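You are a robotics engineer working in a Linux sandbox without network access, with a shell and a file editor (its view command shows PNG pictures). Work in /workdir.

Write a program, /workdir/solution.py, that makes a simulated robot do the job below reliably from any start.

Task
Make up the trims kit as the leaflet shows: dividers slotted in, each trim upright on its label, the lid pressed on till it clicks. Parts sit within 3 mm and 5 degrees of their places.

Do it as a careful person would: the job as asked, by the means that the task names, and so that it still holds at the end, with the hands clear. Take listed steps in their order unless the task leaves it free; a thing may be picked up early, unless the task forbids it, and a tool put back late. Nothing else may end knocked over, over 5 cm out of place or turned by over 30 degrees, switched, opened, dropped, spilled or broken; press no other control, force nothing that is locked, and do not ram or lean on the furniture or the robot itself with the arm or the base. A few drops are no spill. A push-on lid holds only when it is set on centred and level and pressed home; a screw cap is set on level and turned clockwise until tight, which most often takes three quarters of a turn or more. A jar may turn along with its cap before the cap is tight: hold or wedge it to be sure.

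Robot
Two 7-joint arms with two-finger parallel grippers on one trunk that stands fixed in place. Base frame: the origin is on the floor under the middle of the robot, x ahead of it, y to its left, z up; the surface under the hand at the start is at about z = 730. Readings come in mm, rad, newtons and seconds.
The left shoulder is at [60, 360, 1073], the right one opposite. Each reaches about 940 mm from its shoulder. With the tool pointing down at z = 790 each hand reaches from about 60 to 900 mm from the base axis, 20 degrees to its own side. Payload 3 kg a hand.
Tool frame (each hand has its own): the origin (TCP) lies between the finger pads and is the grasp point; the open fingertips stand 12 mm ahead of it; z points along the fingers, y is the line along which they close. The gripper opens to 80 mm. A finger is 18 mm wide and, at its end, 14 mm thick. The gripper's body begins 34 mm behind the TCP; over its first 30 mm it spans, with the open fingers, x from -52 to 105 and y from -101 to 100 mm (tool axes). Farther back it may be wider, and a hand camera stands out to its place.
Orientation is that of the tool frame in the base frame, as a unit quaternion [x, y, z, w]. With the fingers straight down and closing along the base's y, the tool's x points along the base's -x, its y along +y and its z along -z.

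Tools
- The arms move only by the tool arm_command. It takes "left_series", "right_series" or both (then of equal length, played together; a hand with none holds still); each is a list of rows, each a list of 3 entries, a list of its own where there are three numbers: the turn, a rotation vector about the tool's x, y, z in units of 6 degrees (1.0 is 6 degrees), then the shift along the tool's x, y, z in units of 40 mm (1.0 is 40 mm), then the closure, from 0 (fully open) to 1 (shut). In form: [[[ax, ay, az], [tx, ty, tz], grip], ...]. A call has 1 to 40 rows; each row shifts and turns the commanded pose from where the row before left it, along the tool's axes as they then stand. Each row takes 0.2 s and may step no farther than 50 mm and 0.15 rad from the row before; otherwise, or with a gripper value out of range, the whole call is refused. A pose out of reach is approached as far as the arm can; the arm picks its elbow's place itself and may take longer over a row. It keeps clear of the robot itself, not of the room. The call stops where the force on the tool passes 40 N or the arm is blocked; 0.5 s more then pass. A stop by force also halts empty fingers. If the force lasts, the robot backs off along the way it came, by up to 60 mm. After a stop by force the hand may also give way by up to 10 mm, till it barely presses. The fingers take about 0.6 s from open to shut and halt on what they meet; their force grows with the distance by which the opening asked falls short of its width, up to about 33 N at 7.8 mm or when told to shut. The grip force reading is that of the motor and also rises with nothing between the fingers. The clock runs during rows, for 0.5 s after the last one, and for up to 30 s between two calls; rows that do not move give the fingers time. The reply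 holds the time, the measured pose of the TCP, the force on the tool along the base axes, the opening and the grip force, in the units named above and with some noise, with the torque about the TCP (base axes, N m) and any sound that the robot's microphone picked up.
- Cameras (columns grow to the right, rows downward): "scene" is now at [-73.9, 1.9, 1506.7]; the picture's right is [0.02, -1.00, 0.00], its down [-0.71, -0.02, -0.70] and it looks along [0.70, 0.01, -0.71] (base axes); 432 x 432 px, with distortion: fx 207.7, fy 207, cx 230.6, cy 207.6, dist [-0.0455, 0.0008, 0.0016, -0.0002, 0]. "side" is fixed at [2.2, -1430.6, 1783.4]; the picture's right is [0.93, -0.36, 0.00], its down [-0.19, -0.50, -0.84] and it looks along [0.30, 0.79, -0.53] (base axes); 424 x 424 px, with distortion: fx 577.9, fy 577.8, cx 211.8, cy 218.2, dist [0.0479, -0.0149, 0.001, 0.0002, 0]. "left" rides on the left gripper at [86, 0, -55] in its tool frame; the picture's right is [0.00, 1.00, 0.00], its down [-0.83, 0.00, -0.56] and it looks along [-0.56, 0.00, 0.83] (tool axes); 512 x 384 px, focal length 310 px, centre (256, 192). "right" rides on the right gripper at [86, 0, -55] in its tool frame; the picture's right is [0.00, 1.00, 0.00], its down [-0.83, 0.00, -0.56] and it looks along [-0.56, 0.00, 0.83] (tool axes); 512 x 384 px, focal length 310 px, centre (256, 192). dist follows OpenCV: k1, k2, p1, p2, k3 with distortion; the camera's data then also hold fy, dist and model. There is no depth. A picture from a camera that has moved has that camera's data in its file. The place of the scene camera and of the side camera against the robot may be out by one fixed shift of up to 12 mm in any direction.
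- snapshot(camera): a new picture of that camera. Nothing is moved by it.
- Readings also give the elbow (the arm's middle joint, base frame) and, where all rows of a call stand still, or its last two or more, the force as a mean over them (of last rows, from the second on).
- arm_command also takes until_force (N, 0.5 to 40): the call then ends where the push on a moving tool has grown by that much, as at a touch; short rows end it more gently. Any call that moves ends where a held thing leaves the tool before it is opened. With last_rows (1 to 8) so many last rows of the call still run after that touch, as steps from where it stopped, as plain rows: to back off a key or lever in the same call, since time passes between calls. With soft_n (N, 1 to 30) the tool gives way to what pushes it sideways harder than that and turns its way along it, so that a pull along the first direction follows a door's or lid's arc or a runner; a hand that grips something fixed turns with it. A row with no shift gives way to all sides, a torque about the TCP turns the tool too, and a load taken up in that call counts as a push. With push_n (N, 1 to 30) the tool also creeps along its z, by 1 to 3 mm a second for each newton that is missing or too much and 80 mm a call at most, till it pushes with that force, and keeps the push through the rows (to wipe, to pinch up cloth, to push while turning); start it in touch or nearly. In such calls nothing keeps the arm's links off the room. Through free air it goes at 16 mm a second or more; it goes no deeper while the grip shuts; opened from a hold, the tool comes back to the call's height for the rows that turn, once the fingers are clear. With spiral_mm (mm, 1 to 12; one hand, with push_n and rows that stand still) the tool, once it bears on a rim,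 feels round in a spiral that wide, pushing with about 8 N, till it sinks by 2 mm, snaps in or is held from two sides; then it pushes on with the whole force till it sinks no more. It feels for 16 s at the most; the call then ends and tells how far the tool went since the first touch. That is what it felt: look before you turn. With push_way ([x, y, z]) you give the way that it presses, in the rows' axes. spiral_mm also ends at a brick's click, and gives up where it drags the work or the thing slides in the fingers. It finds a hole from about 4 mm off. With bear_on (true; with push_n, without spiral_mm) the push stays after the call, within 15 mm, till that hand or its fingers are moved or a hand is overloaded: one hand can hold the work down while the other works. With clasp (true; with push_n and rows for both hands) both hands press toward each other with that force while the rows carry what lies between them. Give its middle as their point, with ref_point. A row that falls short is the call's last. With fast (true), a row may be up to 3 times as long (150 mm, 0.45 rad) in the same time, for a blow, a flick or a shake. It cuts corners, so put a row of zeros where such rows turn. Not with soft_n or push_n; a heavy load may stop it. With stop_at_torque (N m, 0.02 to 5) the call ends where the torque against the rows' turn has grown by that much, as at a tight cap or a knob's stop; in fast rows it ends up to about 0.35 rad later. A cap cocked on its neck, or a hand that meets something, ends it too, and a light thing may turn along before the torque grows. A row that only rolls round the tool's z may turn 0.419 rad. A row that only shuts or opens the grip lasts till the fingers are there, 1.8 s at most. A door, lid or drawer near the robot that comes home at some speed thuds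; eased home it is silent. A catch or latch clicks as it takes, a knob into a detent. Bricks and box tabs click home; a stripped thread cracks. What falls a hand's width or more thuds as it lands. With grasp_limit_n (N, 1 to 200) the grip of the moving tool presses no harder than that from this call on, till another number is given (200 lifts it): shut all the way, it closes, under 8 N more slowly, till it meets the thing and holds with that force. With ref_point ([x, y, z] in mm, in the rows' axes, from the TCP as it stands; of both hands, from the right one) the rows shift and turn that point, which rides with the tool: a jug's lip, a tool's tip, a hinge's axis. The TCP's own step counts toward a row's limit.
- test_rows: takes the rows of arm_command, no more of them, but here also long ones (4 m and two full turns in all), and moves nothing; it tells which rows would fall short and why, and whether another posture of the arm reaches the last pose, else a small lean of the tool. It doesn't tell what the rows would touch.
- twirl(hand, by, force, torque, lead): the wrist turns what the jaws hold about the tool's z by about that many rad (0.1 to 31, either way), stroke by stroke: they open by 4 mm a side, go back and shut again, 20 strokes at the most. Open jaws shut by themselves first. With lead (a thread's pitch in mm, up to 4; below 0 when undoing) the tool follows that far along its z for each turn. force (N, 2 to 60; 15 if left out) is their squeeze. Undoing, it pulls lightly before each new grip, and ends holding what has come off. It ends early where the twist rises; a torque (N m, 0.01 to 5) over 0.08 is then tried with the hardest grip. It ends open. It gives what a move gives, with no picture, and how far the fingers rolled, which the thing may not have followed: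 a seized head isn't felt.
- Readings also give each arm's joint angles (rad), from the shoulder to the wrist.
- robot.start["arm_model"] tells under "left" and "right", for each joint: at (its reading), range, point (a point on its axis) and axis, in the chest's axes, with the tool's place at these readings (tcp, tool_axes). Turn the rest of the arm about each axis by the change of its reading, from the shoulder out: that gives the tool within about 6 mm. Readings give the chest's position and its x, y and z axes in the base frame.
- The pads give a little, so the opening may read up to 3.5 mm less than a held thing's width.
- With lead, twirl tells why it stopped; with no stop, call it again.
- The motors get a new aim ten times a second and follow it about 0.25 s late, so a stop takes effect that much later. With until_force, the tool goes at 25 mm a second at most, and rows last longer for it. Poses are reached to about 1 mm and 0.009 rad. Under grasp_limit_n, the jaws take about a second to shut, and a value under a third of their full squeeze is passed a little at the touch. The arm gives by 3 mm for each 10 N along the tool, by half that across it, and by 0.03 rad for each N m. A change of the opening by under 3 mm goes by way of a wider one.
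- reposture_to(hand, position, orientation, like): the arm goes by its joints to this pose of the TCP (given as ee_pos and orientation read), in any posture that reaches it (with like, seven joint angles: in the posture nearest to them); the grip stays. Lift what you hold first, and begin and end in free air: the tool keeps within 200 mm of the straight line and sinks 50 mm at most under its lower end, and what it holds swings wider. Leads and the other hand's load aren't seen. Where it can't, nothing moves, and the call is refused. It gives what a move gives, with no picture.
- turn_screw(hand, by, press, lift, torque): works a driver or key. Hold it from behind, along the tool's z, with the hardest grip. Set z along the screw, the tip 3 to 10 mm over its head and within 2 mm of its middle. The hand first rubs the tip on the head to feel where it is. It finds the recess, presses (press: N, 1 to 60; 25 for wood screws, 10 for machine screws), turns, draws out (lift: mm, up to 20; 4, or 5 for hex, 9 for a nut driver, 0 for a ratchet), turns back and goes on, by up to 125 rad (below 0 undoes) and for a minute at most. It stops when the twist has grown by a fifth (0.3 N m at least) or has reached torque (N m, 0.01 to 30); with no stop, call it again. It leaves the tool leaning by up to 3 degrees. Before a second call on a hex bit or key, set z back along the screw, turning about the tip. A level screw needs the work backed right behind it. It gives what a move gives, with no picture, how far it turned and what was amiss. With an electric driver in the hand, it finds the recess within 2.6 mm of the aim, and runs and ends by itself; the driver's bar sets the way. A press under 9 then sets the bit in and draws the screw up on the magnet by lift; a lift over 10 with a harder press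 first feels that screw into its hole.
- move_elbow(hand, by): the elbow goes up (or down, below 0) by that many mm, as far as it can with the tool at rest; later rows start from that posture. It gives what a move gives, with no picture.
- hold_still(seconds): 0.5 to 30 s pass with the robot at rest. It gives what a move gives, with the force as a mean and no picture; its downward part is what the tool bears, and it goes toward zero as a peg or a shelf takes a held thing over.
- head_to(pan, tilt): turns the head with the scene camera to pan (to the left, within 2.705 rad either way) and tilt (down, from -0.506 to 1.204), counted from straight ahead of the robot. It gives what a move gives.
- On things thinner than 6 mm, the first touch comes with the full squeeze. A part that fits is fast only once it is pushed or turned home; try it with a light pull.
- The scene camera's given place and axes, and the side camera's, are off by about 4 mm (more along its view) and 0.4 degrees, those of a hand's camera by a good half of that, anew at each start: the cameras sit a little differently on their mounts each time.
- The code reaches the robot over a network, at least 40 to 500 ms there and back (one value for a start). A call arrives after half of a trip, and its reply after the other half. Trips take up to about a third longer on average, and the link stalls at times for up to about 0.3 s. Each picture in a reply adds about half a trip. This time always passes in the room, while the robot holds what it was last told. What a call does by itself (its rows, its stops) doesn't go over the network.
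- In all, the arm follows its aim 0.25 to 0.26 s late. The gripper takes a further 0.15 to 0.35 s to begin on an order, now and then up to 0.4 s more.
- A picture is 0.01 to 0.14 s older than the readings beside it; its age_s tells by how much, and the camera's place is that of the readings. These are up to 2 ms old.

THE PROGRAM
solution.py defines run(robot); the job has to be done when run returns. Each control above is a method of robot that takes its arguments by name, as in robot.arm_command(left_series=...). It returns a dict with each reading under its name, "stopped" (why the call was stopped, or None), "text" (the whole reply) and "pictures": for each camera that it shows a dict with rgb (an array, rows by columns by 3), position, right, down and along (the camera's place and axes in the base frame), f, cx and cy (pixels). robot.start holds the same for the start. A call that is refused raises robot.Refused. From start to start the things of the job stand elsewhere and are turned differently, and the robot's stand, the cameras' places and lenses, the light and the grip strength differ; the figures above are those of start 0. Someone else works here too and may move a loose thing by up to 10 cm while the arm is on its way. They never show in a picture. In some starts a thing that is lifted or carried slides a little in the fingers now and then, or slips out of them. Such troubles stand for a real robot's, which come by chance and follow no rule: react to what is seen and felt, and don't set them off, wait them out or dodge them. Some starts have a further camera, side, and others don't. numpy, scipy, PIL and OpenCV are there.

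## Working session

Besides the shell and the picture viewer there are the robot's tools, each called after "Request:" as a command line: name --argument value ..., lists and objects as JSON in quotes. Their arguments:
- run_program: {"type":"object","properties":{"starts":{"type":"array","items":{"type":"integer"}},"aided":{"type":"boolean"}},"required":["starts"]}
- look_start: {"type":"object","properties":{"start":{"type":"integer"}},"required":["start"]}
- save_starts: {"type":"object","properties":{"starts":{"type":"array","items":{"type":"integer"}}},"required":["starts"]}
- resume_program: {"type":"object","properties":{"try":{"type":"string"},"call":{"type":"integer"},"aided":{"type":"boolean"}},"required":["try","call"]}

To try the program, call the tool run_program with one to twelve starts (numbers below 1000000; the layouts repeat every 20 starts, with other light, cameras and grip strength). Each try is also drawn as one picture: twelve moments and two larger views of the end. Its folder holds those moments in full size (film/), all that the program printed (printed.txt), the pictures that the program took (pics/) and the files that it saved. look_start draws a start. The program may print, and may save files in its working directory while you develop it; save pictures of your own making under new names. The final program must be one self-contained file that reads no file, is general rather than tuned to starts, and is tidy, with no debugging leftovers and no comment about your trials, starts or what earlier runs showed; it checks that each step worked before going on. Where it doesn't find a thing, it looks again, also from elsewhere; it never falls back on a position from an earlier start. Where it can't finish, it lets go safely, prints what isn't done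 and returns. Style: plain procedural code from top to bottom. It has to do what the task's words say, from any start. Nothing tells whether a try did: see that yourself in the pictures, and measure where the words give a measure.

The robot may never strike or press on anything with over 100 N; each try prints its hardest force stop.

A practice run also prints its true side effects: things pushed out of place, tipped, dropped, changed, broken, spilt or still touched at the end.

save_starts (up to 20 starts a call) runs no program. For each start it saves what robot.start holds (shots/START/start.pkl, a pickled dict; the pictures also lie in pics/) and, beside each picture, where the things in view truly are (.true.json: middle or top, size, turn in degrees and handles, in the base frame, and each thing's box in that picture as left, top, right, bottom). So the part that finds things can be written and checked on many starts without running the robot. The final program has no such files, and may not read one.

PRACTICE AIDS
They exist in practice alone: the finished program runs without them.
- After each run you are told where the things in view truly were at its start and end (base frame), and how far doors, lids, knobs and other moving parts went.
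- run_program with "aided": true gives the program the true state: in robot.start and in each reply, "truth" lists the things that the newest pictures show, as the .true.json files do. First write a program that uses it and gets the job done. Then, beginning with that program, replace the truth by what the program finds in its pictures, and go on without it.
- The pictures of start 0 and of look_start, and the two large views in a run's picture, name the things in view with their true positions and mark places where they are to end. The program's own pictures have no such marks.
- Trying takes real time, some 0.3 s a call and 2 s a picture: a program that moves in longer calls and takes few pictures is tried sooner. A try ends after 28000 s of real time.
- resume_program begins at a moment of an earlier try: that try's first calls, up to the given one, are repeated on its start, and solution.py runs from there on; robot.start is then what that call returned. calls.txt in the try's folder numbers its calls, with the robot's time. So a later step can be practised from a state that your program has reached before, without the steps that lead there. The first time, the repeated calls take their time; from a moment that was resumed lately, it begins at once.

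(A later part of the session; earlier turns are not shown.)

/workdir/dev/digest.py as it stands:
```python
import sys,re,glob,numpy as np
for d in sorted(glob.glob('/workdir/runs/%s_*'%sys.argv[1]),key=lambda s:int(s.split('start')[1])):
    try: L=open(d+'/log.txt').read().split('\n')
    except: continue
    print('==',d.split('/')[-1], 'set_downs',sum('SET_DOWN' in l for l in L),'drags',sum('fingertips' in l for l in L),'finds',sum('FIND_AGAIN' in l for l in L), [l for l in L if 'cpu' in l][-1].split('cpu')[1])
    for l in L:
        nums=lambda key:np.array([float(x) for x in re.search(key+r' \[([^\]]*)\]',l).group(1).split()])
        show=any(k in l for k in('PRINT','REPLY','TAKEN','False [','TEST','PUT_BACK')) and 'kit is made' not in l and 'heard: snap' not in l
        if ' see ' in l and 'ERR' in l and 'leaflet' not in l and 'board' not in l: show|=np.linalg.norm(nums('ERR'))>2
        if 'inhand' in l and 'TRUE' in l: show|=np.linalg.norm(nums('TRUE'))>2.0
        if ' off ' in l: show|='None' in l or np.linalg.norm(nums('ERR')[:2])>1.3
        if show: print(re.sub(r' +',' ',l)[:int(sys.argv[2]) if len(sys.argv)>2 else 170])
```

View /workdir/start0/pics/000_scene.png

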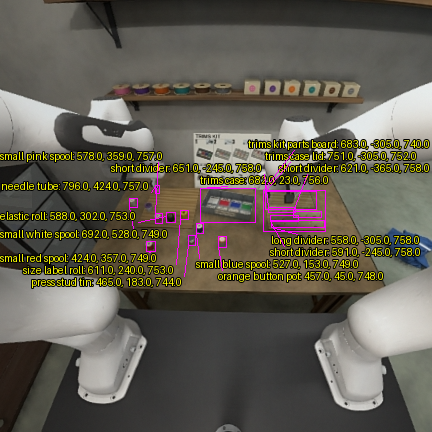

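```bash
cd /workdir; ls runs; ls runs/012_start0 | head -30; cat runs/012_start0/log.txt | cut -c1-200 | head -150
```

```text
002_start0
003_start0
004_start1
005_start1
006_start21
006_start22
006_start25
006_start26
006_start27
006_start33
007_start1
008_start1
009_start1
009_start4
010_start1
010_start4
011_start0
011_start1
011_start10
011_start11
011_start12
011_start2
011_start3
011_start5
011_start6
011_start7
011_start8
011_start9
012_start0
012_start1
012_start2
012_start5
012_start6
012_start7
012_start8
012_start9
calls.txt
film
film.png
log.txt
pics
printed.txt
solution.py
v001.pkl
v002.pkl
v003.pkl
v004.pkl
v005.pkl
v006.pkl
v007.pkl
v008.pkl
v009.pkl
v010.pkl
v011.pkl
v012.pkl
v013.pkl
v014.pkl
v015.pkl
v016.pkl
v017.pkl
v018.pkl
v019.pkl
v020.pkl
v021.pkl
v022.pkl
v023.pkl
   21  see case [1, 2] True [681.2  21.6 756. ] tilt 0 yaw -102.8 ['e0.67 t0.52 s3.10', 'e0.16 t0.19 s3.05 x'] ERR [-0.8 -1.4  0. ] tilt 0 yaw -103.0
   21  see leaflet [1, 2] True [945.2  10.4 844. ] tilt 28 yaw 0.2 ['e1.18 t0.42 s1.70', 'e0.86 t0.50 s0.60'] 
   61  mount {'left': [-1.4, 0.26, 0.09, -0.09, -0.05, 0.01], 'right': [1.73, -0.56, -2.11, -0.18, -0.03, -0.05]} [681.7  22.4 756. ]
   61  see leaflet [1, 2] True [946.2  10.6 844. ] tilt 28 yaw 0.0 ['e0.98 t0.42 s1.71'] ERR [ 13.2   0.6 -19. ] tilt 0 yaw -90.0
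   61  see lid [1, 2] True [ 750.5 -304.8  752. ] tilt 0 yaw -89.9 ['e0.66 t0.79 s2.36', 'e0.68 t0.80 s2.35'] ERR [-0.5  0.2  0. ] tilt 0 yaw -90.0
   61  see long divider [1, 2] True [ 558.1 -304.5  758. ] tilt 0 yaw 89.9 ['e0.53 t0.68 s2.00', 'e0.21 t0.50 s2.90 x'] ERR [0.1 0.5 0. ] tilt 0 yaw -90.0
   61  see short divider [1, 2] True [ 591.3 -244.2  758. ] tilt 0 yaw 90.1 ['e0.60 t0.77 s1.79', 'e0.63 t0.71 s1.11'] ERR [0.3 0.8 0. ] tilt 0 yaw -90.0
   61  see short divider [1, 2] True [ 621. -365.  758.] tilt 0 yaw -89.8 ['e0.63 t0.71 s1.11', 'e0.45 t0.74 s2.76'] ERR [0. 0. 0.] tilt 0 yaw -90.0
   61  see short divider [1, 2] True [ 650.6 -244.5  758. ] tilt 0 yaw -90.1 ['e0.45 t0.74 s2.76'] ERR [-0.4  0.5  0. ] tilt 0 yaw -90.0
   61  see board [1, 2] True [683.3 325.4 734. ] tilt 0 yaw 0.1 ['e1.09 t0.89 s3.43', 'e0.88 t0.73 s3.06'] ERR [0.3 0.4 0. ] tilt 0 yaw -90.0
   61  see board [1, 2] True [ 683.3 -304.7  734. ] tilt 0 yaw 0.2 ['e0.88 t0.73 s3.06', 'e0.42 t0.65 s2.41'] ERR [ 0.3  0.3 -6. ] tilt 0 yaw -90.0
   61  see red spool [1, 2] True [424.9 357.3 749. ] tilt 0 yaw -149.3 ['e0.89 t0.64 s1.29', 'e0.98 t0.66 s1.29'] ERR [0.9 0.3 0. ] tilt 0 yaw 51.0
   61  see size label roll [1, 2] True [611.  240.3 753. ] tilt 0 yaw 0.2 ['e0.87 t0.87 s2.18', 'e0.88 t0.88 s2.18'] ERR [0.  0.3 0. ] tilt 0 yaw -127.0
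   61  see orange button pot [1, 2] True [456.7  44.4 748. ] tilt 0 yaw 103.2 ['e0.70 t0.65 s2.38', 'e0.70 t0.66 s2.37'] ERR [-0.3 -0.6  0. ] tilt 0 yaw -124.0
   61  see blue spool [1, 2] True [526.7 152.5 749. ] tilt 0 yaw 155.0 ['e0.91 t0.57 s1.93', 'e0.94 t0.59 s1.93'] ERR [-0.3 -0.5  0. ] tilt 0 yaw -122.0
   61  see needle tube [1, 2] True [795.9 424.6 757.5] tilt 0 yaw -126.4 ['e0.79 t0.59 s2.13', 'e0.79 t0.60 s2.12'] ERR [-0.1  0.6  0.5] tilt 0 yaw -8.0
   61  see pink spool [1, 2] True [578.1 359.  757. ] tilt 0 yaw 176.8 ['e0.86 t0.71 s1.70', 'e0.90 t0.71 s1.70'] ERR [ 0.1 -0.   0. ] tilt 0 yaw -90.0
   61  see purple button pot [1, 2] True [653.1 427.4 756. ] tilt 0 yaw 89.3 ['e0.77 t0.68 s3.16', 'e0.77 t0.71 s3.16'] ERR [0.1 0.4 0. ] tilt 0 yaw -90.0
   61  see white spool [1, 2] True [692.8 528.2 749. ] tilt 0 yaw 169.1 ['e0.96 t0.55 s2.85', 'e1.01 t0.56 s2.85'] ERR [0.8 0.2 0. ] tilt 0 yaw -12.0
   61  see press stud tin [1, 2] True [464.7 183.  744. ] tilt 0 yaw -129.6 ['e0.71 t0.69 s2.49', 'e0.72 t0.69 s2.49'] ERR [-0.3  0.   0. ] tilt 0 yaw -36.0
   61  see elastic roll [1, 2] True [588.2 302.4 753. ] tilt 0 yaw -97.9 ['e0.91 t0.59 s1.04', 'e0.98 t0.59 s0.96'] ERR [0.2 0.4 0. ] tilt 0 yaw 144.0
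   61  SLOT_DIVIDER long divider cpu 62 wall 261
   61   plan 4 ('right', array([ 558.1, -304.5,  773. ]), 'lean 0 gap 17 cost 1', '')
   96   see long divider [19] True [ 558.1 -304.4  758. ] tilt 0 yaw 90.0 ['e0.91 t0.65 s0.51'] ERR [0.1 0.6 0. ] tilt 0 yaw -90.0
   96   plan 4 ('right', array([ 558.1, -304.4,  773. ]), 'lean 0 gap 17 cost 1', '')
  106   held long divider 2.5 [-0.5  0.  15. ] pitch -0.4
  110   inhand 20 TRUE [ 0.1  0.4 -0.3] tilt 0
  110   see case [20] True [681.6  22.2 756. ] tilt 0 yaw -103.0 ['e0.93 t0.59 s0.45'] ERR [-0.4 -0.8  0. ] tilt 0 yaw -103.0
  114   stop right [681.5, 21.6, 771.3] [-0.3, -0.4, -0.3] gap 2.5
  117   let go [681.5  21.6 771.3] gap 2.5 -> 12.0
  121  SLOT_DIVIDER short divider cpu 62 wall 315
  121   plan 4 ('right', array([ 591.3, -257.7,  773. ]), 'lean 0 gap 17 cost 1', '')
  125   see short divider [21] True [ 591.3 -245.   758. ] tilt 0 yaw 90.1 ['e0.95 t0.71 s0.51'] ERR [ 0.3 -0.   0. ] tilt 0 yaw -90.0
  125   plan 4 ('right', array([ 591.3, -258.5,  773. ]), 'lean 0 gap 17 cost 1', '')
  135   held short divider 2.2 [-13.    0.   14.5] pitch 0.1
  140   inhand 22 TRUE [-0.2  0.2 -0.2] tilt 0
  140   see case [22] True [681.3  21.9 756. ] tilt 0 yaw -103.1 ['e0.71 t0.53 s0.53'] ERR [ 0.3 -0.1  0. ] tilt 0 yaw -103.0
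  143   stop right [707.9, 77.9, 770.6] [-0.1, 0.3, 0.1] gap 2.5
  147   let go [707.9  77.9 770.6] gap 2.5 -> 12.0
  151  SLOT_DIVIDER short divider cpu 63 wall 353
  151   plan 4 ('right', array([ 621.1, -378.5,  773. ]), 'lean 0 gap 17 cost 1', '')
  156   see short divider [23] True [ 620.9 -364.5  758. ] tilt 0 yaw -89.8 ['e0.92 t0.70 s0.53'] ERR [-0.1  0.5  0. ] tilt 0 yaw -90.0
  156   plan 4 ('right', array([ 621., -378.,  773.]), 'lean 0 gap 17 cost 1', '')
  165   held short divider 2.2 [-12.5  -0.   15.6] pitch 0.2
  170   inhand 24 TRUE [0.3 0.2 0.1] tilt 0
  170   see case [24] True [680.8  21.8 756. ] tilt 0 yaw -102.9 ['e0.69 t0.46 s0.65'] ERR [-0.2  0.8  0. ] tilt 0 yaw -103.0
  173   stop right [692.9, 20.1, 771.7] [0.3, 0.2, -0.4] gap 2.2
  177   let go [692.9  20.1 771.7] gap 2.2 -> 12.0
  180  SLOT_DIVIDER short divider cpu 64 wall 391
  180   plan 4 ('right', array([ 650.6, -258. ,  773. ]), 'lean 0 gap 17 cost 1', '')
  185   see short divider [25] True [ 650.8 -245.   758. ] tilt 0 yaw -89.8 ['e0.96 t0.72 s0.51'] ERR [-0.2 -0.   0. ] tilt 0 yaw -90.0
  185   plan 4 ('right', array([ 650.8, -258.5,  773. ]), 'lean 0 gap 11 cost 7', '')
  196   held short divider 2.2 [-12.9  -0.   15.3] pitch 0.2
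  200   inhand 26 TRUE [ 0.2 -0.4  3.4] tilt 3
  200   see case [26] True [680.5  23.2 756. ] tilt 0 yaw -102.8 ['e0.67 t0.43 s0.56'] ERR [-0.5  0.2  0. ] tilt 0 yaw -103.0
  204   stop right [681.0, -40.2, 774.1] [-0.3, -0.4, 1.1] gap 2.2
  208   let go [681.  -40.2 774.1] gap 2.2 -> 12.0
  219   stop right [711.0, -45.7, 788.3] [0.8, -0.8, 1.5] gap 0.0
  221   fingertips [711.4 -46.4 776. ] 775.8
  231   fingertips [622.6 -26.3 776. ] 775.7
  232  PLACE_TRIM needle tube cpu 65 wall 453
  241   plan 1632 ('left', array([795.9, 424.6, 775.5]), 'lean 0 gap 42 cost 0', True)
  246   see needle tube [27] True [795.6 424.1 757.5] tilt 0 yaw -126.4 ['e0.92 t0.57 s0.81', 'e0.92 t0.57 s0.81'] ERR [-0.4  0.1  0.5] tilt 0 yaw -8.0
  246   plan 1632 ('left', array([795.6, 424.1, 775.5]), 'lean 0 gap 42 cost 0', True)
  258   held needle tube 23.0 [ 0.   0.  17.6] pitch 0.0
  263   inhand 28 [ 0.   0.  17.6] pitch 0.0 SEEN [ 0.3 -0.3 -0.5] -1.1 m1.20/1.20  gap 23.0 TRUE [-0.5  0.1 -0.1] tilt 0
  263   see case [28] True [680.5  22.5 756. ] tilt 0 yaw -102.6 ['e0.71 t0.51 s0.30'] ERR [-0.5  0.5  0. ] tilt 0 yaw -103.0
  272   let go [693.2 -73.9 774.4] gap 22.9 -> 29.7
  276   see case [29] True [680.3  22.5 756. ] tilt 0 yaw -102.6 ['e0.74 t0.52 s0.34'] ERR [-0.7  0.5  0. ] tilt 0 yaw -103.0
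  276   off needle tube [29] [-0.6  0.5  0. ] ERR [-0.3  0.1  0.5] tilt 0 yaw -41.0
  276  PLACE_TRIM blue spool cpu 70 wall 509
  276   plan 1632 ('left', array([526.7, 152.5, 768.9]), 'lean 0 gap 46 cost 0', True)
  286   see blue spool [30] True [526.6 152.5 749. ] tilt 0 yaw 155.0 ['e0.89 t0.64 s0.64', 'e0.90 t0.64 s0.64'] ERR [-0.4 -0.5  0. ] tilt 0 yaw -122.0
  286   plan 1632 ('left', array([526.6, 152.5, 768.9]), 'lean 0 gap 46 cost 0', True)
  302   held blue spool 27.0 [ 0.8  0.  19.4] pitch -0.1
  306   inhand 31 [ 0.8  0.  19.4] pitch -0.1 SEEN [-0.1  0.  -0.2] 0.5 m1.13/1.13  gap 27.0 TRUE [-0.2  0.1 -0.1] tilt 0
  306   see case [31] True [680.8  22.6 756. ] tilt 0 yaw -102.4 ['e0.68 t0.51 s0.40'] ERR [-0.2  0.6  0. ] tilt 0 yaw -103.0
  317   let go [708.3 -14.4 774.7] gap 27.0 -> 32.3
  320   see case [32] True [682.7  23.4 756. ] tilt 0 yaw -102.8 ['e0.65 t0.50 s0.46'] ERR [-0.3  0.4  0. ] tilt 0 yaw -103.0
  320   off blue spool [32] [-0.2 -0.1  0. ] ERR [-0.2  0.2  0. ] tilt 0 yaw -126.0
  320  PLACE_TRIM red spool cpu 82 wall 578
  320   plan 24 ('left', array([610.2,   9.1, 788.5]), 'lean 0 gap 18 cost 9', '')
  325   see case [33] True [683.   23.2 756. ] tilt 0 yaw -102.8 ['e0.72 t0.43 s0.45'] ERR [-0.   0.2  0. ] tilt 0 yaw -103.0
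  325   plan 24 ('left', array([610.5,   8.9, 788.5]), 'lean 0 gap 18 cost 9', '')
  335   see case [34] True [662.1  23.9 756. ] tilt 0 yaw -103.1 ['e0.74 t0.44 s0.45'] ERR [ 0.1 -0.1  0. ] tilt 0 yaw -103.0
  335   plan 1632 ('left', array([424.9, 357.3, 768.9]), 'lean 0 gap 46 cost 0', True)
  342   see red spool [35] True [424.3 356.8 749. ] tilt 0 yaw -149.3 ['e0.86 t0.69 s0.64', 'e0.88 t0.68 s0.64'] ERR [ 0.3 -0.2  0. ] tilt 0 yaw 51.0
  342   plan 1632 ('left', array([424.3, 356.8, 768.9]), 'lean 0 gap 46 cost 0', True)
  354   held red spool 27.1 [-0.2 -0.  19.7] pitch 0.2
  354   REPLY ['stopped in row 16 (left hand): the held thing left the tool; the commanded pose is now the measured one']
  354   stop left [562.1, 204.3, 832.6] [1.4, -0.7, -0.5] gap 0.0
  358  PRINT the red spool slipped out of the fingers; trying again
  358  PLACE_TRIM red spool cpu 88 wall 623
  358   FIND_AGAIN left red spool cpu 88 wall 623
  360    see red spool [36] False [562.1 204.3 749. ] tilt 0 yaw -149.3 ['e1.01 t0.42 s0.59 x', 'e0.93 t0.29 s0.63 x'] ERR [ 92.1 -86.7   0. ] tilt 0 yaw 80.0
  365    see red spool [37] True [469.4 291.6 749. ] tilt 0 yaw -63.7 ['e0.91 t0.57 s0.64', 'e0.91 t0.60 s0.64'] ERR [-0.6  0.6  0. ] tilt 0 yaw 80.0
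  365   plan 1632 ('left', array([469.4, 291.6, 768.9]), 'lean 0 gap 46 cost 0', True)
  375   see red spool [38] True [469.6 290.6 749. ] tilt 0 yaw -63.7 ['e0.87 t0.74 s0.64', 'e0.88 t0.74 s0.64'] ERR [-0.4 -0.4  0. ] tilt 0 yaw 80.0
  375   plan 1632 ('left', array([469.6, 290.6, 768.9]), 'lean 0 gap 46 cost 0', True)
  389   held red spool 26.7 [-0.6 -0.  20. ] pitch 0.2
  394   inhand 39 [-0.6 -0.  20. ] pitch 0.2 SEEN [ 0.1  0.1 -0.4] 0.5 m1.22/1.22  gap 26.7 TRUE [ 0.5  0.4 -0.1] tilt 1
  394   see case [39] True [662.   23.9 756. ] tilt 0 yaw -103.1 ['e0.78 t0.45 s0.47'] ERR [ 0.  -0.1  0. ] tilt 0 yaw -103.0
  403   let go [701.5  46.3 775.6] gap 26.7 -> 32.3
  407   see case [40] True [662.  24. 756.] tilt 0 yaw -103.4 ['e0.79 t0.45 s0.52'] ERR [-1. -0.  0.] tilt 0 yaw -103.0
  407   off red spool [40] [0.4 0.  0. ] ERR [-0.6 -0.1  0. ] tilt 0 yaw 62.0
  407  PLACE_TRIM white spool cpu 98 wall 692
  407   plan 1632 ('left', array([692.8, 528.2, 768.9]), 'lean 0 gap 46 cost 0', True)
  414   see white spool [41] True [692.5 527.7 749. ] tilt 0 yaw 169.1 ['e0.99 t0.56 s0.70', 'e1.02 t0.56 s0.70'] ERR [ 0.5 -0.3  0. ] tilt 0 yaw -12.0
  414   plan 1632 ('left', array([692.5, 527.7, 768.9]), 'lean 0 gap 46 cost 0', True)
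  423   held white spool 26.2 [ 0.1 -0.  19.7] pitch -0.3
  429   inhand 42 [ 0.1 -0.  19.7] pitch -0.3 SEEN [-0.2 -0.1 -0.5] 0.2 m1.11/1.11  gap 26.2 TRUE [-0.5  0.3 -0.5] tilt 0
  429   see case [42] True [662.1  23.7 756. ] tilt 0 yaw -103.3 ['e0.68 t0.39 s0.46'] ERR [-0.9 -0.3  0. ] tilt 0 yaw -103.0
  439   let go [716.8 105.  774.8] gap 26.2 -> 32.3
  443   see case [43] True [662.5  24.  756. ] tilt 0 yaw -103.7 ['e0.71 t0.39 s0.51'] ERR [-0.5  0.   0. ] tilt 0 yaw -104.0
  443   off white spool [43] [-0.1 -0.3  0. ] ERR [-0.1 -0.2  0. ] tilt 0 yaw -46.0
  443  PLACE_TRIM press stud tin cpu 101 wall 739
  443   plan 1632 ('left', array([464.7, 183. , 764. ]), 'lean 0 gap 52 cost 0', True)
  452   see press stud tin [44] True [464.8 183.  744. ] tilt 0 yaw -129.6 ['e0.68 t0.65 s0.83', 'e0.81 t0.66 s0.83'] ERR [-0.2 -0.   0. ] tilt 0 yaw -36.0
  452   plan 1632 ('left', array([464.8, 183. , 764. ]), 'lean 0 gap 52 cost 0', True)
  466   held press stud tin 32.5 [ 0.1  0.  20.6] pitch 0.3
  471   inhand 45 [ 0.1  0.  20.6] pitch 0.3 SEEN [ 0.1  0.2 -0.7] 0.2 m1.06/1.06  gap 32.5 TRUE [-0.1  0.2  0.9] tilt 1
  471   see case [45] True [663.   23.4 756. ] tilt 0 yaw -103.6 ['e0.55 t0.45 s0.34'] ERR [ 0.  -0.6  0. ] tilt 0 yaw -104.0
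  481   let go [609.3 -57.9 776.2] gap 32.4 -> 36.2
  484   see case [46] True [662.3  24.2 756. ] tilt 0 yaw -103.6 ['e0.59 t0.46 s0.39'] ERR [-0.7  0.2  0. ] tilt 0 yaw -104.0
  484   off press stud tin [46] [ 1.2 -0.9  0. ] ERR [0.2 0.2 0. ] tilt 0 yaw -38.0
  484  PLACE_TRIM orange button pot cpu 111 wall 797
  484   plan 1632 ('left', array([456.7,  44.4, 771. ]), 'lean 0 gap 52 cost 0', True)
  494   see orange button pot [47] True [456.9  44.4 748. ] tilt 0 yaw 103.1 ['e0.64 t0.64 s0.83', 'e0.72 t0.68 s0.83'] ERR [-0.1 -0.6  0. ] tilt 0 yaw -124.0
  494   plan 1632 ('left', array([456.9,  44.4, 771. ]), 'lean 0 gap 52 cost 0', True)
  510   held orange button pot 32.8 [ 0.  -0.  23.4] pitch -0.3
  514   inhand 48 [ 0.  -0.  23.4] pitch -0.3 SEEN [ 0.4  0.2 -0.2] 1.1 m0.96/0.96  gap 32.8 TRUE [ 0.6 -0.2 -0.1] tilt 0
  514   see case [48] True [663.   23.9 756. ] tilt 0 yaw -103.5 ['e0.62 t0.46 s0.46'] ERR [ 0.  -0.1  0. ] tilt 0 yaw -104.0
  523   let go [623.1   2.8 778.8] gap 32.8 -> 36.2
  527   see case [49] True [662.8  24.  756. ] tilt 0 yaw -103.5 ['e0.62 t0.46 s0.54'] ERR [-0.2  0.   0. ] tilt 0 yaw -104.0
  527   off orange button pot [49] [ 0.7 -0.8  0. ] ERR [-0.4 -0.6  0. ] tilt 0 yaw -114.0
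  527  PLACE_TRIM size label roll cpu 123 wall 859
  527   plan 1632 ('left', array([611. , 240.3, 774. ]), 'lean 0 gap 52 cost 0', True)
  535   see size label roll [50] True [611.1 240.  753. ] tilt 0 yaw 0.3 ['e0.98 t0.75 s0.68', 'e1.00 t0.75 s0.68'] ERR [0.1 0.  0. ] tilt 0 yaw -127.0
  535   plan 1632 ('left', array([611.1, 240. , 774. ]), 'lean 0 gap 52 cost 0', True)
  550   held size label roll 32.6 [-0.  -0.  21.2] pitch 0.4
  553   inhand 51 [-0.  -0.  21.2] pitch 0.4 SEEN [ 0.2 -0.1 -0.3] -0.4 m1.27/1.27  gap 32.6 TRUE [0.9 0.  0.4] tilt 0
  553   see case [51] True [663.2  23.9 756. ] tilt 0 yaw -103.5 ['e0.64 t0.45 s0.49'] ERR [ 0.2 -0.1  0. ] tilt 0 yaw -104.0
  562   let go [637.5  61.4 777. ] gap 32.3 -> 36.2
  565   see case [52] True [663.1  24.4 756. ] tilt 0 yaw -103.6 ['e0.54 t0.47 s0.60'] ERR [0.1 0.4 0. ] tilt 0 yaw -104.0
  565   off size label roll [52] [-0.2 -0.3  0. ] ERR [ 0.3 -0.4  0. ] tilt 0 yaw -132.0
  565  PLACE_TRIM elastic roll cpu 133 wall 913
  565   plan 1632 ('left', array([588.2, 302.4, 774. ]), 'lean 0 gap 52 cost 0', True)
  572   see elastic roll [53] True [587.8 302.  753. ] tilt 0 yaw -97.9 ['e1.06 t0.64 s0.68', 'e1.11 t0.64 s0.68'] ERR [-0.2 -0.   0. ] tilt 0 yaw 144.0
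  572   plan 1632 ('left', array([587.8, 302. , 774. ]), 'lean 0 gap 52 cost 0', True)
  586   held elastic roll 32.5 [ 0.7 -0.  20.5] pitch -0.0
```

```bash
cd /workdir; tail -n +151 runs/012_start0/log.txt | cut -c1-220; python3 dev/digest.py 012 200 | grep -v "== 012_start0" | head -120
```

```text
  589   inhand 54 [ 0.7 -0.  20.5] pitch -0.0 SEEN [-0.  -0.1 -0.3] 0.3 m1.27/1.27  gap 32.5 TRUE [ 0.5  0.2 -0.5] tilt 0
  589   see case [54] True [663.   23.6 756. ] tilt 0 yaw -103.6 ['e0.63 t0.42 s0.45'] ERR [ 0.  -0.4  0. ] tilt 0 yaw -104.0
  599   let go [651.7 119.8 776.7] gap 32.5 -> 36.2
  603   see case [55] True [662.1  23.5 756. ] tilt 0 yaw -103.6 ['e0.64 t0.42 s0.56'] ERR [-0.9 -0.5  0. ] tilt 0 yaw -104.0
  603   off elastic roll [55] [-0.7 -0.2  0. ] ERR [-0.8 -0.5  0. ] tilt 0 yaw 139.0
  603  PRESS_LID_ON lid cpu 140 wall 960
  607   plan 390 ('right', array([ 750.5, -304.8,  763.5]), 'lean 0 gap 32 cost 0', '')
  613   see lid [56] True [ 750.6 -304.5  751.3] tilt 0 yaw -89.8 ['e0.73 t0.81 s0.39', 'e0.63 t0.80 s0.40'] ERR [-0.4  0.5 -0.7] tilt 0 yaw -90.0
  613   plan 390 ('right', array([ 750.5, -304.6,  762.8]), 'lean 0 gap 32 cost 0', '')
  615   stop right [752.1, -305.3, 760.5] [1.1, 0.4, 0.3] gap 32.0
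  620  PRINT the fingers met something on the way to the lid; trying again
  620  PRESS_LID_ON lid cpu 142 wall 978
  620   plan 390 ('right', array([ 750.5, -304.6,  762.8]), 'lean 0 gap 32 cost 0', '')
  622   see lid [57] True [ 750.9 -304.7  751.9] tilt 2 yaw -89.7 ['e0.70 t0.80 s0.39', 'e0.56 t0.80 s0.39'] ERR [-0.1  0.3 -0.1] tilt 0 yaw -90.0
  622   plan 390 ('right', array([ 750.5, -304.7,  763.4]), 'lean 2 gap 32 cost 0', '')
  632   held lid 16.0 [-0.6  0.  11. ] pitch -0.3
  632   REPLY ['stopped in row 9 (right hand): the held thing left the tool; the commanded pose is now the measured one']
  632   stop right [748.0, -289.9, 833.1] [0.2, 0.6, -1.8] gap 0.2
  634  PRINT the lid slipped out of the fingers; trying again
  634  PRESS_LID_ON lid cpu 143 wall 995
  634   FIND_AGAIN right lid cpu 143 wall 996
  637    see lid [58] True [ 757.1 -305.6  752. ] tilt 0 yaw 90.4 ['e0.61 t0.78 s0.54', 'e0.61 t0.79 s0.55'] ERR [ 0.1 -0.6  0. ] tilt 0 yaw -90.0
  637   plan 390 ('right', array([ 757.1, -305.6,  763.5]), 'lean 0 gap 32 cost 0', '')
  642   see lid [59] True [ 757.2 -304.2  751.2] tilt 1 yaw 90.2 ['e0.79 t0.81 s0.39', 'e0.63 t0.81 s0.39'] ERR [ 0.2  0.8 -0.8] tilt 0 yaw -90.0
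  642   plan 390 ('right', array([ 757. , -304.3,  762.7]), 'lean 1 gap 32 cost 0', '')
  652   held lid 15.7 [ 0.1 -0.  11.5] pitch -0.2
  657   inhand 60 [ 0.1 -0.  11.5] pitch -0.2 SEEN [ 1.2  0.2 -1.9] -0.0 m0.84/0.84  gap 15.7 TRUE [ 0.9  0.5 -1.2] tilt 1
  657   see case [60] True [662.6  23.  756. ] tilt 0 yaw -103.6 ['e0.72 t0.36 s0.40'] ERR [-0.4 -1.   0. ] tilt 0 yaw -104.0
  661   stop right [662.7, 23.1, 801.6] [0.3, 2.8, -0.7] gap 15.7
  664   REPLY ['heard: snap']
  664   stop right [662.6, 22.8, 799.8] [-0.4, -0.2, -0.2] gap 15.7
  666   let go [662.6  22.8 799.8] gap 15.7 -> 40.0
  674  PRINT The kit is made up and the lid has clicked on.
 200 inhand 26 TRUE [ 0.2 -0.4 3.4] tilt 3
 354 REPLY ['stopped in row 16 (left hand): the held thing left the tool; the commanded pose is now the measured one']
 358 PRINT the red spool slipped out of the fingers; trying again
 360 see red spool [36] False [562.1 204.3 749. ] tilt 0 yaw -149.3 ['e1.01 t0.42 s0.59 x', 'e0.93 t0.29 s0.63 x'] ERR [ 92.1 -86.7 0. ] tilt 0 yaw 80.0
 620 PRINT the fingers met something on the way to the lid; trying again
 632 REPLY ['stopped in row 9 (right hand): the held thing left the tool; the commanded pose is now the measured one']
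 634 PRINT the lid slipped out of the fingers; trying again
== 012_start1 set_downs 2 drags 0 finds 0  143 wall 951
 21 see case [1, 2] True [680.6 -38.4 756. ] tilt 0 yaw -90.1 ['e0.58 t0.46 s3.13', 'e0.14 t0.20 s3.23 x'] ERR [2.6 1.6 0. ] tilt 0 yaw -90.0
== 012_start2 set_downs 6 drags 0 finds 1  167 wall 1205
 62 see lid [1, 2] True [ 874.8 -566. 753.5] tilt 3 yaw -5.7 ['e0.64 t0.81 s0.75', 'e0.55 t0.79 s0.73'] ERR [-4.2 1. 1.5] tilt 3 yaw -6.0
 247 see needle tube [30] True [ 462. -210.5 737.7] tilt 93 yaw 0.1 ['e0.81 t0.55 s0.74', 'e0.67 t0.50 s0.83'] ERR [ 1. 0.5 -3.3] tilt 88 yaw -89.0
 476 TEST left hand would fall short: row 2, 3 (row 2: joint 1, 2 at its end (1 is at the shoulder); short by 109.0 mm and 0.052 rad; another posture of the arm reaches the last pose)
 476 TEST left hand would fall short: row 2, 3 (row 2: joint 1, 2 at its end (1 is at the shoulder); short by 182.0 mm and 0.105 rad; another posture of the arm reaches the last pose)
 476 TEST left hand would fall short: row 2, 3 (row 2: joint 1, 2 at its end (1 is at the shoulder); short by 59.0 mm and 0.105 rad; another posture of the arm reaches the last pose)
 476 TEST left hand would fall short: row 2, 3 (row 2: joint 1, 2 at its end (1 is at the shoulder); short by 247.0 mm and 0.384 rad; another posture of the arm reaches the last pose)
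 490 TEST left hand would fall short: row 1, 2 (row 1: joint 1, 2 at its end (1 is at the shoulder); short by 10.0 mm and 0.332 rad; another posture of the arm reaches the last pose)
 490 TEST left hand would fall short: row 1, 2 (row 1: joint 1, 2 at its end (1 is at the shoulder); short by 11.0 mm and 0.244 rad; another posture of the arm reaches the last pose)
 490 TEST left hand would fall short: row 1, 2 (row 1: joint 1, 2 at its end (1 is at the shoulder); short by 10.0 mm and 0.419 rad; another posture of the arm reaches the last pose)
 490 TEST left hand would fall short: row 1, 2 (row 1: joint 1, 2 at its end (1 is at the shoulder); short by 10.0 mm and 0.175 rad; another posture of the arm reaches the last pose)
 490 TEST left hand would fall short: row 1, 2 (row 1: joint 1, 2 at its end (1 is at the shoulder); short by 11.0 mm and 0.175 rad; another posture of the arm reaches the last pose)
 490 TEST left hand would fall short: row 2, 3 (row 2: joint 1, 2 at its end (1 is at the shoulder); short by 11.0 mm and 0.611 rad; another posture of the arm reaches the last pose)
 490 TEST left hand would fall short: row 1, 2 (row 1: joint 1, 2 at its end (1 is at the shoulder); short by 12.0 mm and 0.209 rad; another posture of the arm reaches the last pose)
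 490 TEST left hand would fall short: row 2, 3 (row 2: joint 1, 2 at its end (1 is at the shoulder); short by 11.0 mm and 0.681 rad; another posture of the arm reaches the last pose)
 490 TEST left hand would fall short: row 1, 2 (row 1: joint 1, 2 at its end (1 is at the shoulder); short by 12.0 mm and 0.297 rad; another posture of the arm reaches the last pose)
 490 TEST left hand would fall short: row 1, 2 (row 1: joint 1, 2 at its end (1 is at the shoulder); short by 13.0 mm and 0.419 rad; another posture of the arm reaches the last pose)
 490 TEST left hand would fall short: row 2, 3 (row 2: joint 1, 2 at its end (1 is at the shoulder); short by 11.0 mm and 0.785 rad; another posture of the arm reaches the last pose)
 490 TEST left hand would fall short: row 1, 2 (row 1: joint 1, 2 at its end (1 is at the shoulder); short by 14.0 mm and 0.559 rad; another posture of the arm reaches the last pose)
 490 PRINT no hand can get at the white spool; trying again
 615 TEST left hand would fall short: row 1, 2 (row 1: joint 1, 2 at its end (1 is at the shoulder); short by 16.0 mm and 0.017 rad; another posture of the arm reaches the last pose)
 615 TEST left hand would fall short: row 1, 2 (row 1: joint 1, 2 at its end (1 is at the shoulder); short by 16.0 mm and 0.035 rad; another posture of the arm reaches the last pose)
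 615 TEST left hand would fall short: row 1, 2 (row 1: joint 1, 2 at its end (1 is at the shoulder); short by 16.0 mm and 0.017 rad; another posture of the arm reaches the last pose)
 615 TEST left hand would fall short: row 2, 3 (row 2: joint 1, 2 at its end (1 is at the shoulder); short by 23.0 mm and 0.035 rad; another posture of the arm reaches the last pose)
 615 TEST left hand would fall short: row 2, 3 (row 2: joint 1, 2 at its end (1 is at the shoulder); short by 75.0 mm and 0.035 rad; another posture of the arm reaches the last pose)
 796 TEST right hand would fall short: row 3 (row 3: joint 1, 2 at its end (1 is at the shoulder); short by 4.0 mm and 0.0 rad; another posture of the arm reaches the last pose)
 796 TEST right hand would fall short: row 2, 3 (row 2: joint 1, 7 at its end (1 is at the shoulder); short by 22.0 mm and 0.122 rad; another posture of the arm reaches the last pose)
 796 TEST right hand would fall short: row 3 (row 3: joint 1, 2 at its end (1 is at the shoulder); short by 5.0 mm and 0.0 rad; another posture of the arm reaches the last pose)
 803 TEST right hand would fall short: row 1, 2 (row 1: joint 1, 7 at its end (1 is at the shoulder); short by 10.0 mm and 0.175 rad; another posture of the arm reaches the last pose)
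 810 see lid [74] True [ 877. -566.8 752.3] tilt 3 yaw -5.9 ['e0.71 t0.70 s0.49', 'e0.45 t0.69 s0.49'] ERR [-2. 0.2 0.3] tilt 3 yaw -6.0
 810 TEST right hand would fall short: row 2 (row 2: joint 1, 2 at its end (1 is at the shoulder); short by 9.0 mm and 0.0 rad; another posture of the arm reaches the last pose)
 810 TEST right hand would fall short: row 6, 7 (row 6: joint 1, 7 at its end (1 is at the shoulder); short by 0.0 mm and 0.14 rad; another posture of the arm reaches the last pose)
 810 TEST right hand would fall short: row 2 (row 2: joint 1, 2 at its end (1 is at the shoulder); short by 18.0 mm and 0.0 rad; another posture of the arm reaches the last pose)
 829 inhand 75 [ 9.9 0. 17.9] pitch 28.8 SEEN [0.6 0.2 0.5] -0.3 m0.61/0.61 gap 15.9 TRUE [-1. 0.5 1.9] tilt 5
 836 inhand 76 [ 9.9 0. 17.9] pitch 28.8 SEEN [0.7 0.6 1.3] -0.4 m0.59/0.59 gap 15.8 TRUE [-1.1 -0.3 2. ] tilt 2
== 012_start5 set_downs 5 drags 0 finds 0  163 wall 1074
 716 inhand 67 [ 0.4 0. 14.8] pitch -0.2 SEEN [-1.5 0.5 2.6] -0.0 m0.79/0.79 TAKEN gap 15.5 TRUE [-0.7 0.3 -0.4] tilt 3
== 012_start6 set_downs 2 drags 0 finds 1  133 wall 1003
 25 see case [1, 2] True [430.2 -88.2 756. ] tilt 0 yaw -9.4 ['e0.56 t0.54 s2.05', 'e0.30 t0.21 s0.43 x'] ERR [ 2.2 -0.2 0. ] tilt 0 yaw -10.0
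 689 inhand 70 [ 0.2 0. 11.6] pitch 0.1 SEEN [ 2.2 0. -1.4] 0.4 m0.79/0.79 TAKEN gap 16.1 TRUE [ 1.5 -0.3 0. ] tilt 0
== 012_start7 set_downs 1 drags 2 finds 3  163 wall 1183
 72 see orange button pot [1, 2] True [429.2 125.4 756. ] tilt 0 yaw -28.9 ['e0.76 t0.59 s0.82', 'e0.86 t0.67 s0.75'] ERR [-1.8 0.4 8. ] tilt 0 yaw 1.0
 163 inhand 22 TRUE [ 0.3 -0.1 3.4] tilt 3
 350 PRINT the fingers did not close on the blue spool; trying again
 355 see blue spool [31] False [740.8 134.1 757. ] tilt 0 yaw -43.6 ['e0.65 t0.53 s0.40 x', 'e0.69 t0.54 s0.37 x'] ERR [ 32.8 -63.9 0. ] tilt 0 yaw -177.0
 359 see blue spool [32] False [740.8 134.1 757. ] tilt 0 yaw -43.6 ['e0.84 t0.47 s0.45 x', 'e0.98 t0.38 s0.59 x'] ERR [ 32.8 -63.9 0. ] tilt 0 yaw -177.0
 634 REPLY ['stopped in row 13 (left hand): the held thing left the tool; the commanded pose is now the measured one']
 637 PRINT the orange button pot slipped out of the fingers; trying again
 640 see orange button pot [51] True [430.7 127.1 756. ] tilt 0 yaw 7.2 ['e0.82 t0.31 s0.78', 'e0.77 t0.29 s0.78'] ERR [ 1.7 -0.9 8. ] tilt 0 yaw 1.0
 665 REPLY ['stopped in row 10 (left hand): the held thing left the tool; the commanded pose is now the measured one']
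 668 PRINT the orange button pot slipped out of the fingers; trying again
 670 see orange button pot [53] True [430.2 129.9 756. ] tilt 0 yaw 145.6 ['e0.77 t0.38 s0.80', 'e0.86 t0.41 s0.76'] ERR [0.2 0.9 8. ] tilt 0 yaw 2.0
== 012_start8 set_downs 2 drags 3 finds 1  132 wall 1095
 154 inhand 22 TRUE [ 0.5 -0.2 2.3] tilt 2
== 012_start9 set_downs 0 drags 0 finds 1  122 wall 868
 21 see case [1, 2] True [602. 45. 756.] tilt 0 yaw 165.7 ['e0.69 t0.57 s2.95', 'e0.35 t0.14 s2.17 x'] ERR [-2. 3. 0.] tilt 0 yaw 166.0
 418 REPLY ['stopped in row 18 (left hand): the held thing left the tool; the commanded pose is now the measured one']
 422 PRINT the orange button pot slipped out of the fingers; trying again
 425 see orange button pot [43] True [523.9 401.5 751.5] tilt 17 yaw -60.6 ['e0.89 t0.72 s0.76', 'e0.79 t0.67 s0.81'] ERR [3.9 2.5 3.5] tilt 0 yaw 84.0
 543 see lid [54] True [ 855.5 -306.9 752. ] tilt 0 yaw -96.3 ['e0.52 t0.72 s0.38', 'e0.52 t0.72 s0.38'] ERR [ 0.5 -1.9 2. ] tilt 3 yaw 83.0
 556 inhand 55 [ 2.3 0. 14.7] pitch 4.0 SEEN [-0.7 1.6 0.5] -0.6 m0.73/0.73 gap 15.5 TRUE [-2.1 0.1 0.7] tilt 2
```

```bash
cd /workdir; head -5 runs/012_start2/calls.txt | cut -c1-250; awk '{print}' runs/012_start2/calls.txt | cut -c1-120 | grep -n -E " (4[2-9][0-9])\.[0-9]" | head -90; grep -n -v -E "TEST" runs/012_start2/log.txt | awk '$2>400 && $2<640' | cut -c1-190
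```

```text
1 2.5 s arm_command
2 2.6 s snapshot
3 2.8 s snapshot
4 5.8 s arm_command
5 5.9 s snapshot
248:248 424.4 s test_rows
249:249 425.3 s arm_command
250:250 428.1 s arm_command
251:251 428.9 s arm_command
252:252 429.8 s arm_command
253:253 430.6 s arm_command
254:254 432.3 s arm_command
255:255 434.3 s arm_command
256:256 438.0 s arm_command
257:257 438.1 s snapshot
258:258 441.2 s arm_command
259:259 442.0 s arm_command
260:260 442.9 s arm_command
261:261 443.7 s arm_command
262:262 445.9 s arm_command
263:263 446.8 s arm_command
264:264 447.6 s arm_command
265:265 448.8 s arm_command
266:266 450.0 s arm_command
267:267 452.4 s arm_command
268:268 452.5 s snapshot
269:269 457.2 s arm_command
270:270 457.3 s test_rows
271:271 461.7 s arm_command
272:272 463.1 s arm_command
273:273 463.2 s snapshot
274:274 464.4 s test_rows
275:275 465.3 s arm_command
276:276 468.2 s arm_command
277:277 469.0 s arm_command
278:278 469.9 s arm_command
279:279 470.7 s arm_command
280:280 472.6 s arm_command
281:281 474.6 s arm_command
282:282 476.5 s arm_command
283:283 476.6 s snapshot
284:284 478.4 s test_rows
285:285 478.5 s test_rows
286:286 478.6 s test_rows
287:287 478.8 s test_rows
288:288 478.9 s test_rows
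289:289 482.3 s arm_command
290:290 482.5 s snapshot
291:291 484.0 s arm_command
292:292 486.4 s arm_command
293:293 487.7 s arm_command
294:294 490.1 s arm_command
295:295 495.5 s test_rows
296:296 495.6 s test_rows
297:297 495.7 s test_rows
298:298 495.9 s test_rows
299:299 496.0 s test_rows
300:300 496.1 s test_rows
301:301 496.2 s test_rows
302:302 496.4 s test_rows
303:303 496.5 s test_rows
304:304 496.6 s test_rows
305:305 496.7 s test_rows
306:306 496.9 s test_rows
112:  407   let go [ 705.3 -163.   775.3] gap 26.6 -> 32.3
113:  410   see case [43] True [ 689.6 -204.9  756. ] tilt 0 yaw 22.1 ['e0.62 t0.51 s0.46'] ERR [-0.4  0.1  0. ] tilt 0 yaw 22.0
114:  410   off blue spool [43] [-1.1  0.7  0. ] ERR [0.1 0.6 0. ] tilt 0 yaw -45.0
115:  410  PLACE_TRIM red spool cpu 88 wall 687
116:  410   plan 1632 ('right', array([567.6, -51.1, 768.9]), 'lean 0 gap 46 cost 0', True)
117:  419   see red spool [44] True [567.6 -51.1 749. ] tilt 0 yaw -157.4 ['e0.86 t0.70 s0.64', 'e0.86 t0.69 s0.64'] ERR [-0.4 -0.1  0. ] tilt 0 yaw 7.0
118:  419   plan 1632 ('right', array([567.6, -51.1, 768.9]), 'lean 0 gap 46 cost 0', True)
119:  434   held red spool 27.3 [-0.1  0.  20.3] pitch -0.3
120:  438   inhand 45 [-0.1  0.  20.3] pitch -0.3 SEEN [ 0.3  0.  -0.3] 0.4 m1.15/1.15  gap 27.3 TRUE [ 0.3  0.5 -0.2] tilt 1
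121:  438   see case [45] True [ 690.1 -205.1  756. ] tilt 0 yaw 22.0 ['e0.73 t0.48 s0.47'] ERR [ 0.1 -0.1  0. ] tilt 0 yaw 22.0
122:  448   stop right [649.7, -185.3, 775.1] [0.5, -0.4, 0.1] gap 27.3
123:  449   let go [ 649.7 -185.3  775.1] gap 27.3 -> 32.3
124:  452   see case [46] True [ 689.9 -205.   756. ] tilt 0 yaw 21.8 ['e0.62 t0.48 s0.53'] ERR [0.9 0.  0. ] tilt 0 yaw 22.0
125:  452   off red spool [46] [ 0.7 -0.3  0. ] ERR [-0.3 -0.1  0. ] tilt 0 yaw -7.0
126:  452  PLACE_TRIM white spool cpu 98 wall 742
127:  457   plan 1632 ('left', array([823.9,  94.9, 765. ]), 'lean 20 gap 46 cost 116', False)
128:  463   see white spool [47] True [824.2  94.7 757. ] tilt 0 yaw -139.2 ['e0.82 t0.62 s0.70', 'e0.88 t0.62 s0.70'] ERR [ 0.2 -0.3  0. ] tilt 0 yaw -92.0
129:  463   plan 1632 ('left', array([824.2,  94.7, 765. ]), 'lean 20 gap 46 cost 116', False)
130:  475   held white spool 26.5 [ 2.4 -0.   7.4] pitch 20.2
131:  475   SET_DOWN white spool cpu 100 wall 765
132:  476    inhand 48 [ 2.4 -0.   7.4] pitch 20.2 SEEN [-0.2 -0.  -0.6] 0.2 m1.01/1.01  gap 26.5 TRUE [ 0.1 -0.1 -0.1] tilt 0
137:  476    plan 720 ('left', array([609.7, -89.8, 756.8]), 'lean 20 gap 48 cost -52', '')
138:  482    inhand 49 [ 2.4 -0.   7.4] pitch 20.2 SEEN [ 0.3  0.  -0.8] -0.1 m1.03/1.03  gap 26.5 TRUE [-0.  -0.  -0.7] tilt 0
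139:  484    stop left [609.9, -89.9, 756.7] [-0.1, -0.2, -0.2] gap 26.5
140:  486    let go [609.9 -89.9 756.7] gap 26.5 -> 48.0
141:  490  PLACE_TRIM white spool cpu 102 wall 790
154:  490   plan 1632 None
155:  490  PRINT no hand can get at the white spool; trying again
156:  490  PLACE_TRIM white spool cpu 108 wall 810
157:  490   FIND_AGAIN right white spool cpu 108 wall 810
158:  505    see white spool [50] True [609.8 -89.9 749. ] tilt 0 yaw -138.4 ['e1.07 t0.57 s0.70', 'e1.10 t0.60 s0.64'] ERR [-0.2  0.1  0. ] tilt 0 yaw -106.0
159:  505   plan 1632 ('right', array([609.8, -89.9, 768.9]), 'lean 0 gap 46 cost 0', True)
160:  514   see white spool [51] True [610.4 -89.7 749. ] tilt 0 yaw -138.4 ['e0.97 t0.59 s0.70', 'e0.96 t0.60 s0.70'] ERR [0.4 0.3 0. ] tilt 0 yaw -106.0
161:  514   plan 1632 ('right', array([610.4, -89.7, 768.9]), 'lean 0 gap 46 cost 0', True)
162:  530   held white spool 27.0 [ 0.2  0.  19.6] pitch 0.0
163:  533   inhand 52 [ 0.2  0.  19.6] pitch 0.0 SEEN [-0.1 -0.  -0. ] 0.4 m1.20/1.20  gap 27.0 TRUE [0.5 0.4 0.2] tilt 0
164:  533   see case [52] True [ 689.8 -205.2  756. ] tilt 0 yaw 21.8 ['e0.69 t0.43 s0.45'] ERR [ 0.8 -0.2  0. ] tilt 0 yaw 22.0
165:  544   let go [ 592.1 -207.5  775.4] gap 27.0 -> 32.3
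166:  547   see case [53] True [ 689.3 -205.3  756. ] tilt 0 yaw 21.6 ['e0.66 t0.42 s0.50'] ERR [ 0.3 -0.3  0. ] tilt 0 yaw 22.0
167:  547   off white spool [53] [ 0.2 -0.1  0. ] ERR [-0.2 -0.7  0. ] tilt 0 yaw -120.0
168:  547  PLACE_TRIM press stud tin cpu 120 wall 880
169:  547   plan 1632 ('right', array([ 508.3, -114.9,  764. ]), 'lean 0 gap 52 cost 0', True)
170:  556   see press stud tin [54] True [ 508.4 -114.6  744. ] tilt 0 yaw -170.8 ['e0.73 t0.80 s0.83', 'e0.77 t0.80 s0.83'] ERR [0.4 0.4 0. ] tilt 0 yaw 104.0
171:  556   plan 1632 ('right', array([ 508.4, -114.6,  764. ]), 'lean 0 gap 52 cost 0', True)
172:  571   held press stud tin 32.7 [-0.2 -0.  19.3] pitch -0.0
173:  576   inhand 55 [-0.2 -0.  19.3] pitch -0.0 SEEN [ 0.8  0.1 -0.6] -0.2 m1.32/1.32  gap 32.7 TRUE [ 0.9 -0.4 -0.1] tilt 0
174:  576   see case [55] True [ 689.3 -204.8  756. ] tilt 0 yaw 21.8 ['e0.65 t0.42 s0.34'] ERR [0.3 0.2 0. ] tilt 0 yaw 22.0
175:  586   let go [ 786.7 -203.3  776.9] gap 32.8 -> 36.2
176:  590   see case [56] True [ 688.9 -205.1  756. ] tilt 0 yaw 21.2 ['e0.57 t0.42 s0.40'] ERR [-0.1 -0.1  0. ] tilt 0 yaw 21.0
177:  590   off press stud tin [56] [ 0.8 -1.5  0. ] ERR [0.4 0.2 0. ] tilt 0 yaw 90.0
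178:  590  PLACE_TRIM orange button pot cpu 130 wall 937
179:  596   plan 1632 ('left', array([760.4, 190. , 763. ]), 'lean 0 gap 52 cost 100', False)
180:  601   see orange button pot [57] True [759.7 190.6 756. ] tilt 0 yaw 43.3 ['e0.69 t0.38 s0.83', 'e0.74 t0.37 s0.83'] ERR [-0.3  0.6  0. ] tilt 0 yaw 170.0
181:  601   plan 1632 ('left', array([759.7, 190.6, 763. ]), 'lean 0 gap 52 cost 100', False)
182:  613   held orange button pot 32.6 [ 0.2 -0.   7.3] pitch -0.1
183:  613   SET_DOWN orange button pot cpu 133 wall 960
184:  615    inhand 58 [ 0.2 -0.   7.3] pitch -0.1 SEEN [ 0.5  0.  -1.4] 0.7 m1.01/1.01  gap 32.6 TRUE [-1.3 -0.7 -0.4] tilt 0
190:  615    plan 144 ('left', array([489.9, -90.2, 755.3]), 'lean 0 gap 54 cost -55', '')
191:  621    inhand 59 [ 0.2 -0.   7.3] pitch -0.1 SEEN [ 0.4  0.2 -1.3] 1.0 m1.08/1.08  gap 32.6 TRUE [-0.3  0.  -0.1] tilt 0
192:  622    stop left [489.3, -90.7, 755.1] [-0.4, 1.4, 0.9] gap 32.6
193:  625    let go [489.3 -90.7 755.1] gap 32.6 -> 54.0
194:  629  PLACE_TRIM orange button pot cpu 134 wall 983
195:  637   plan 1632 ('right', array([489.4, -90.5, 770.8]), 'lean 0 gap 52 cost 0', True)
```

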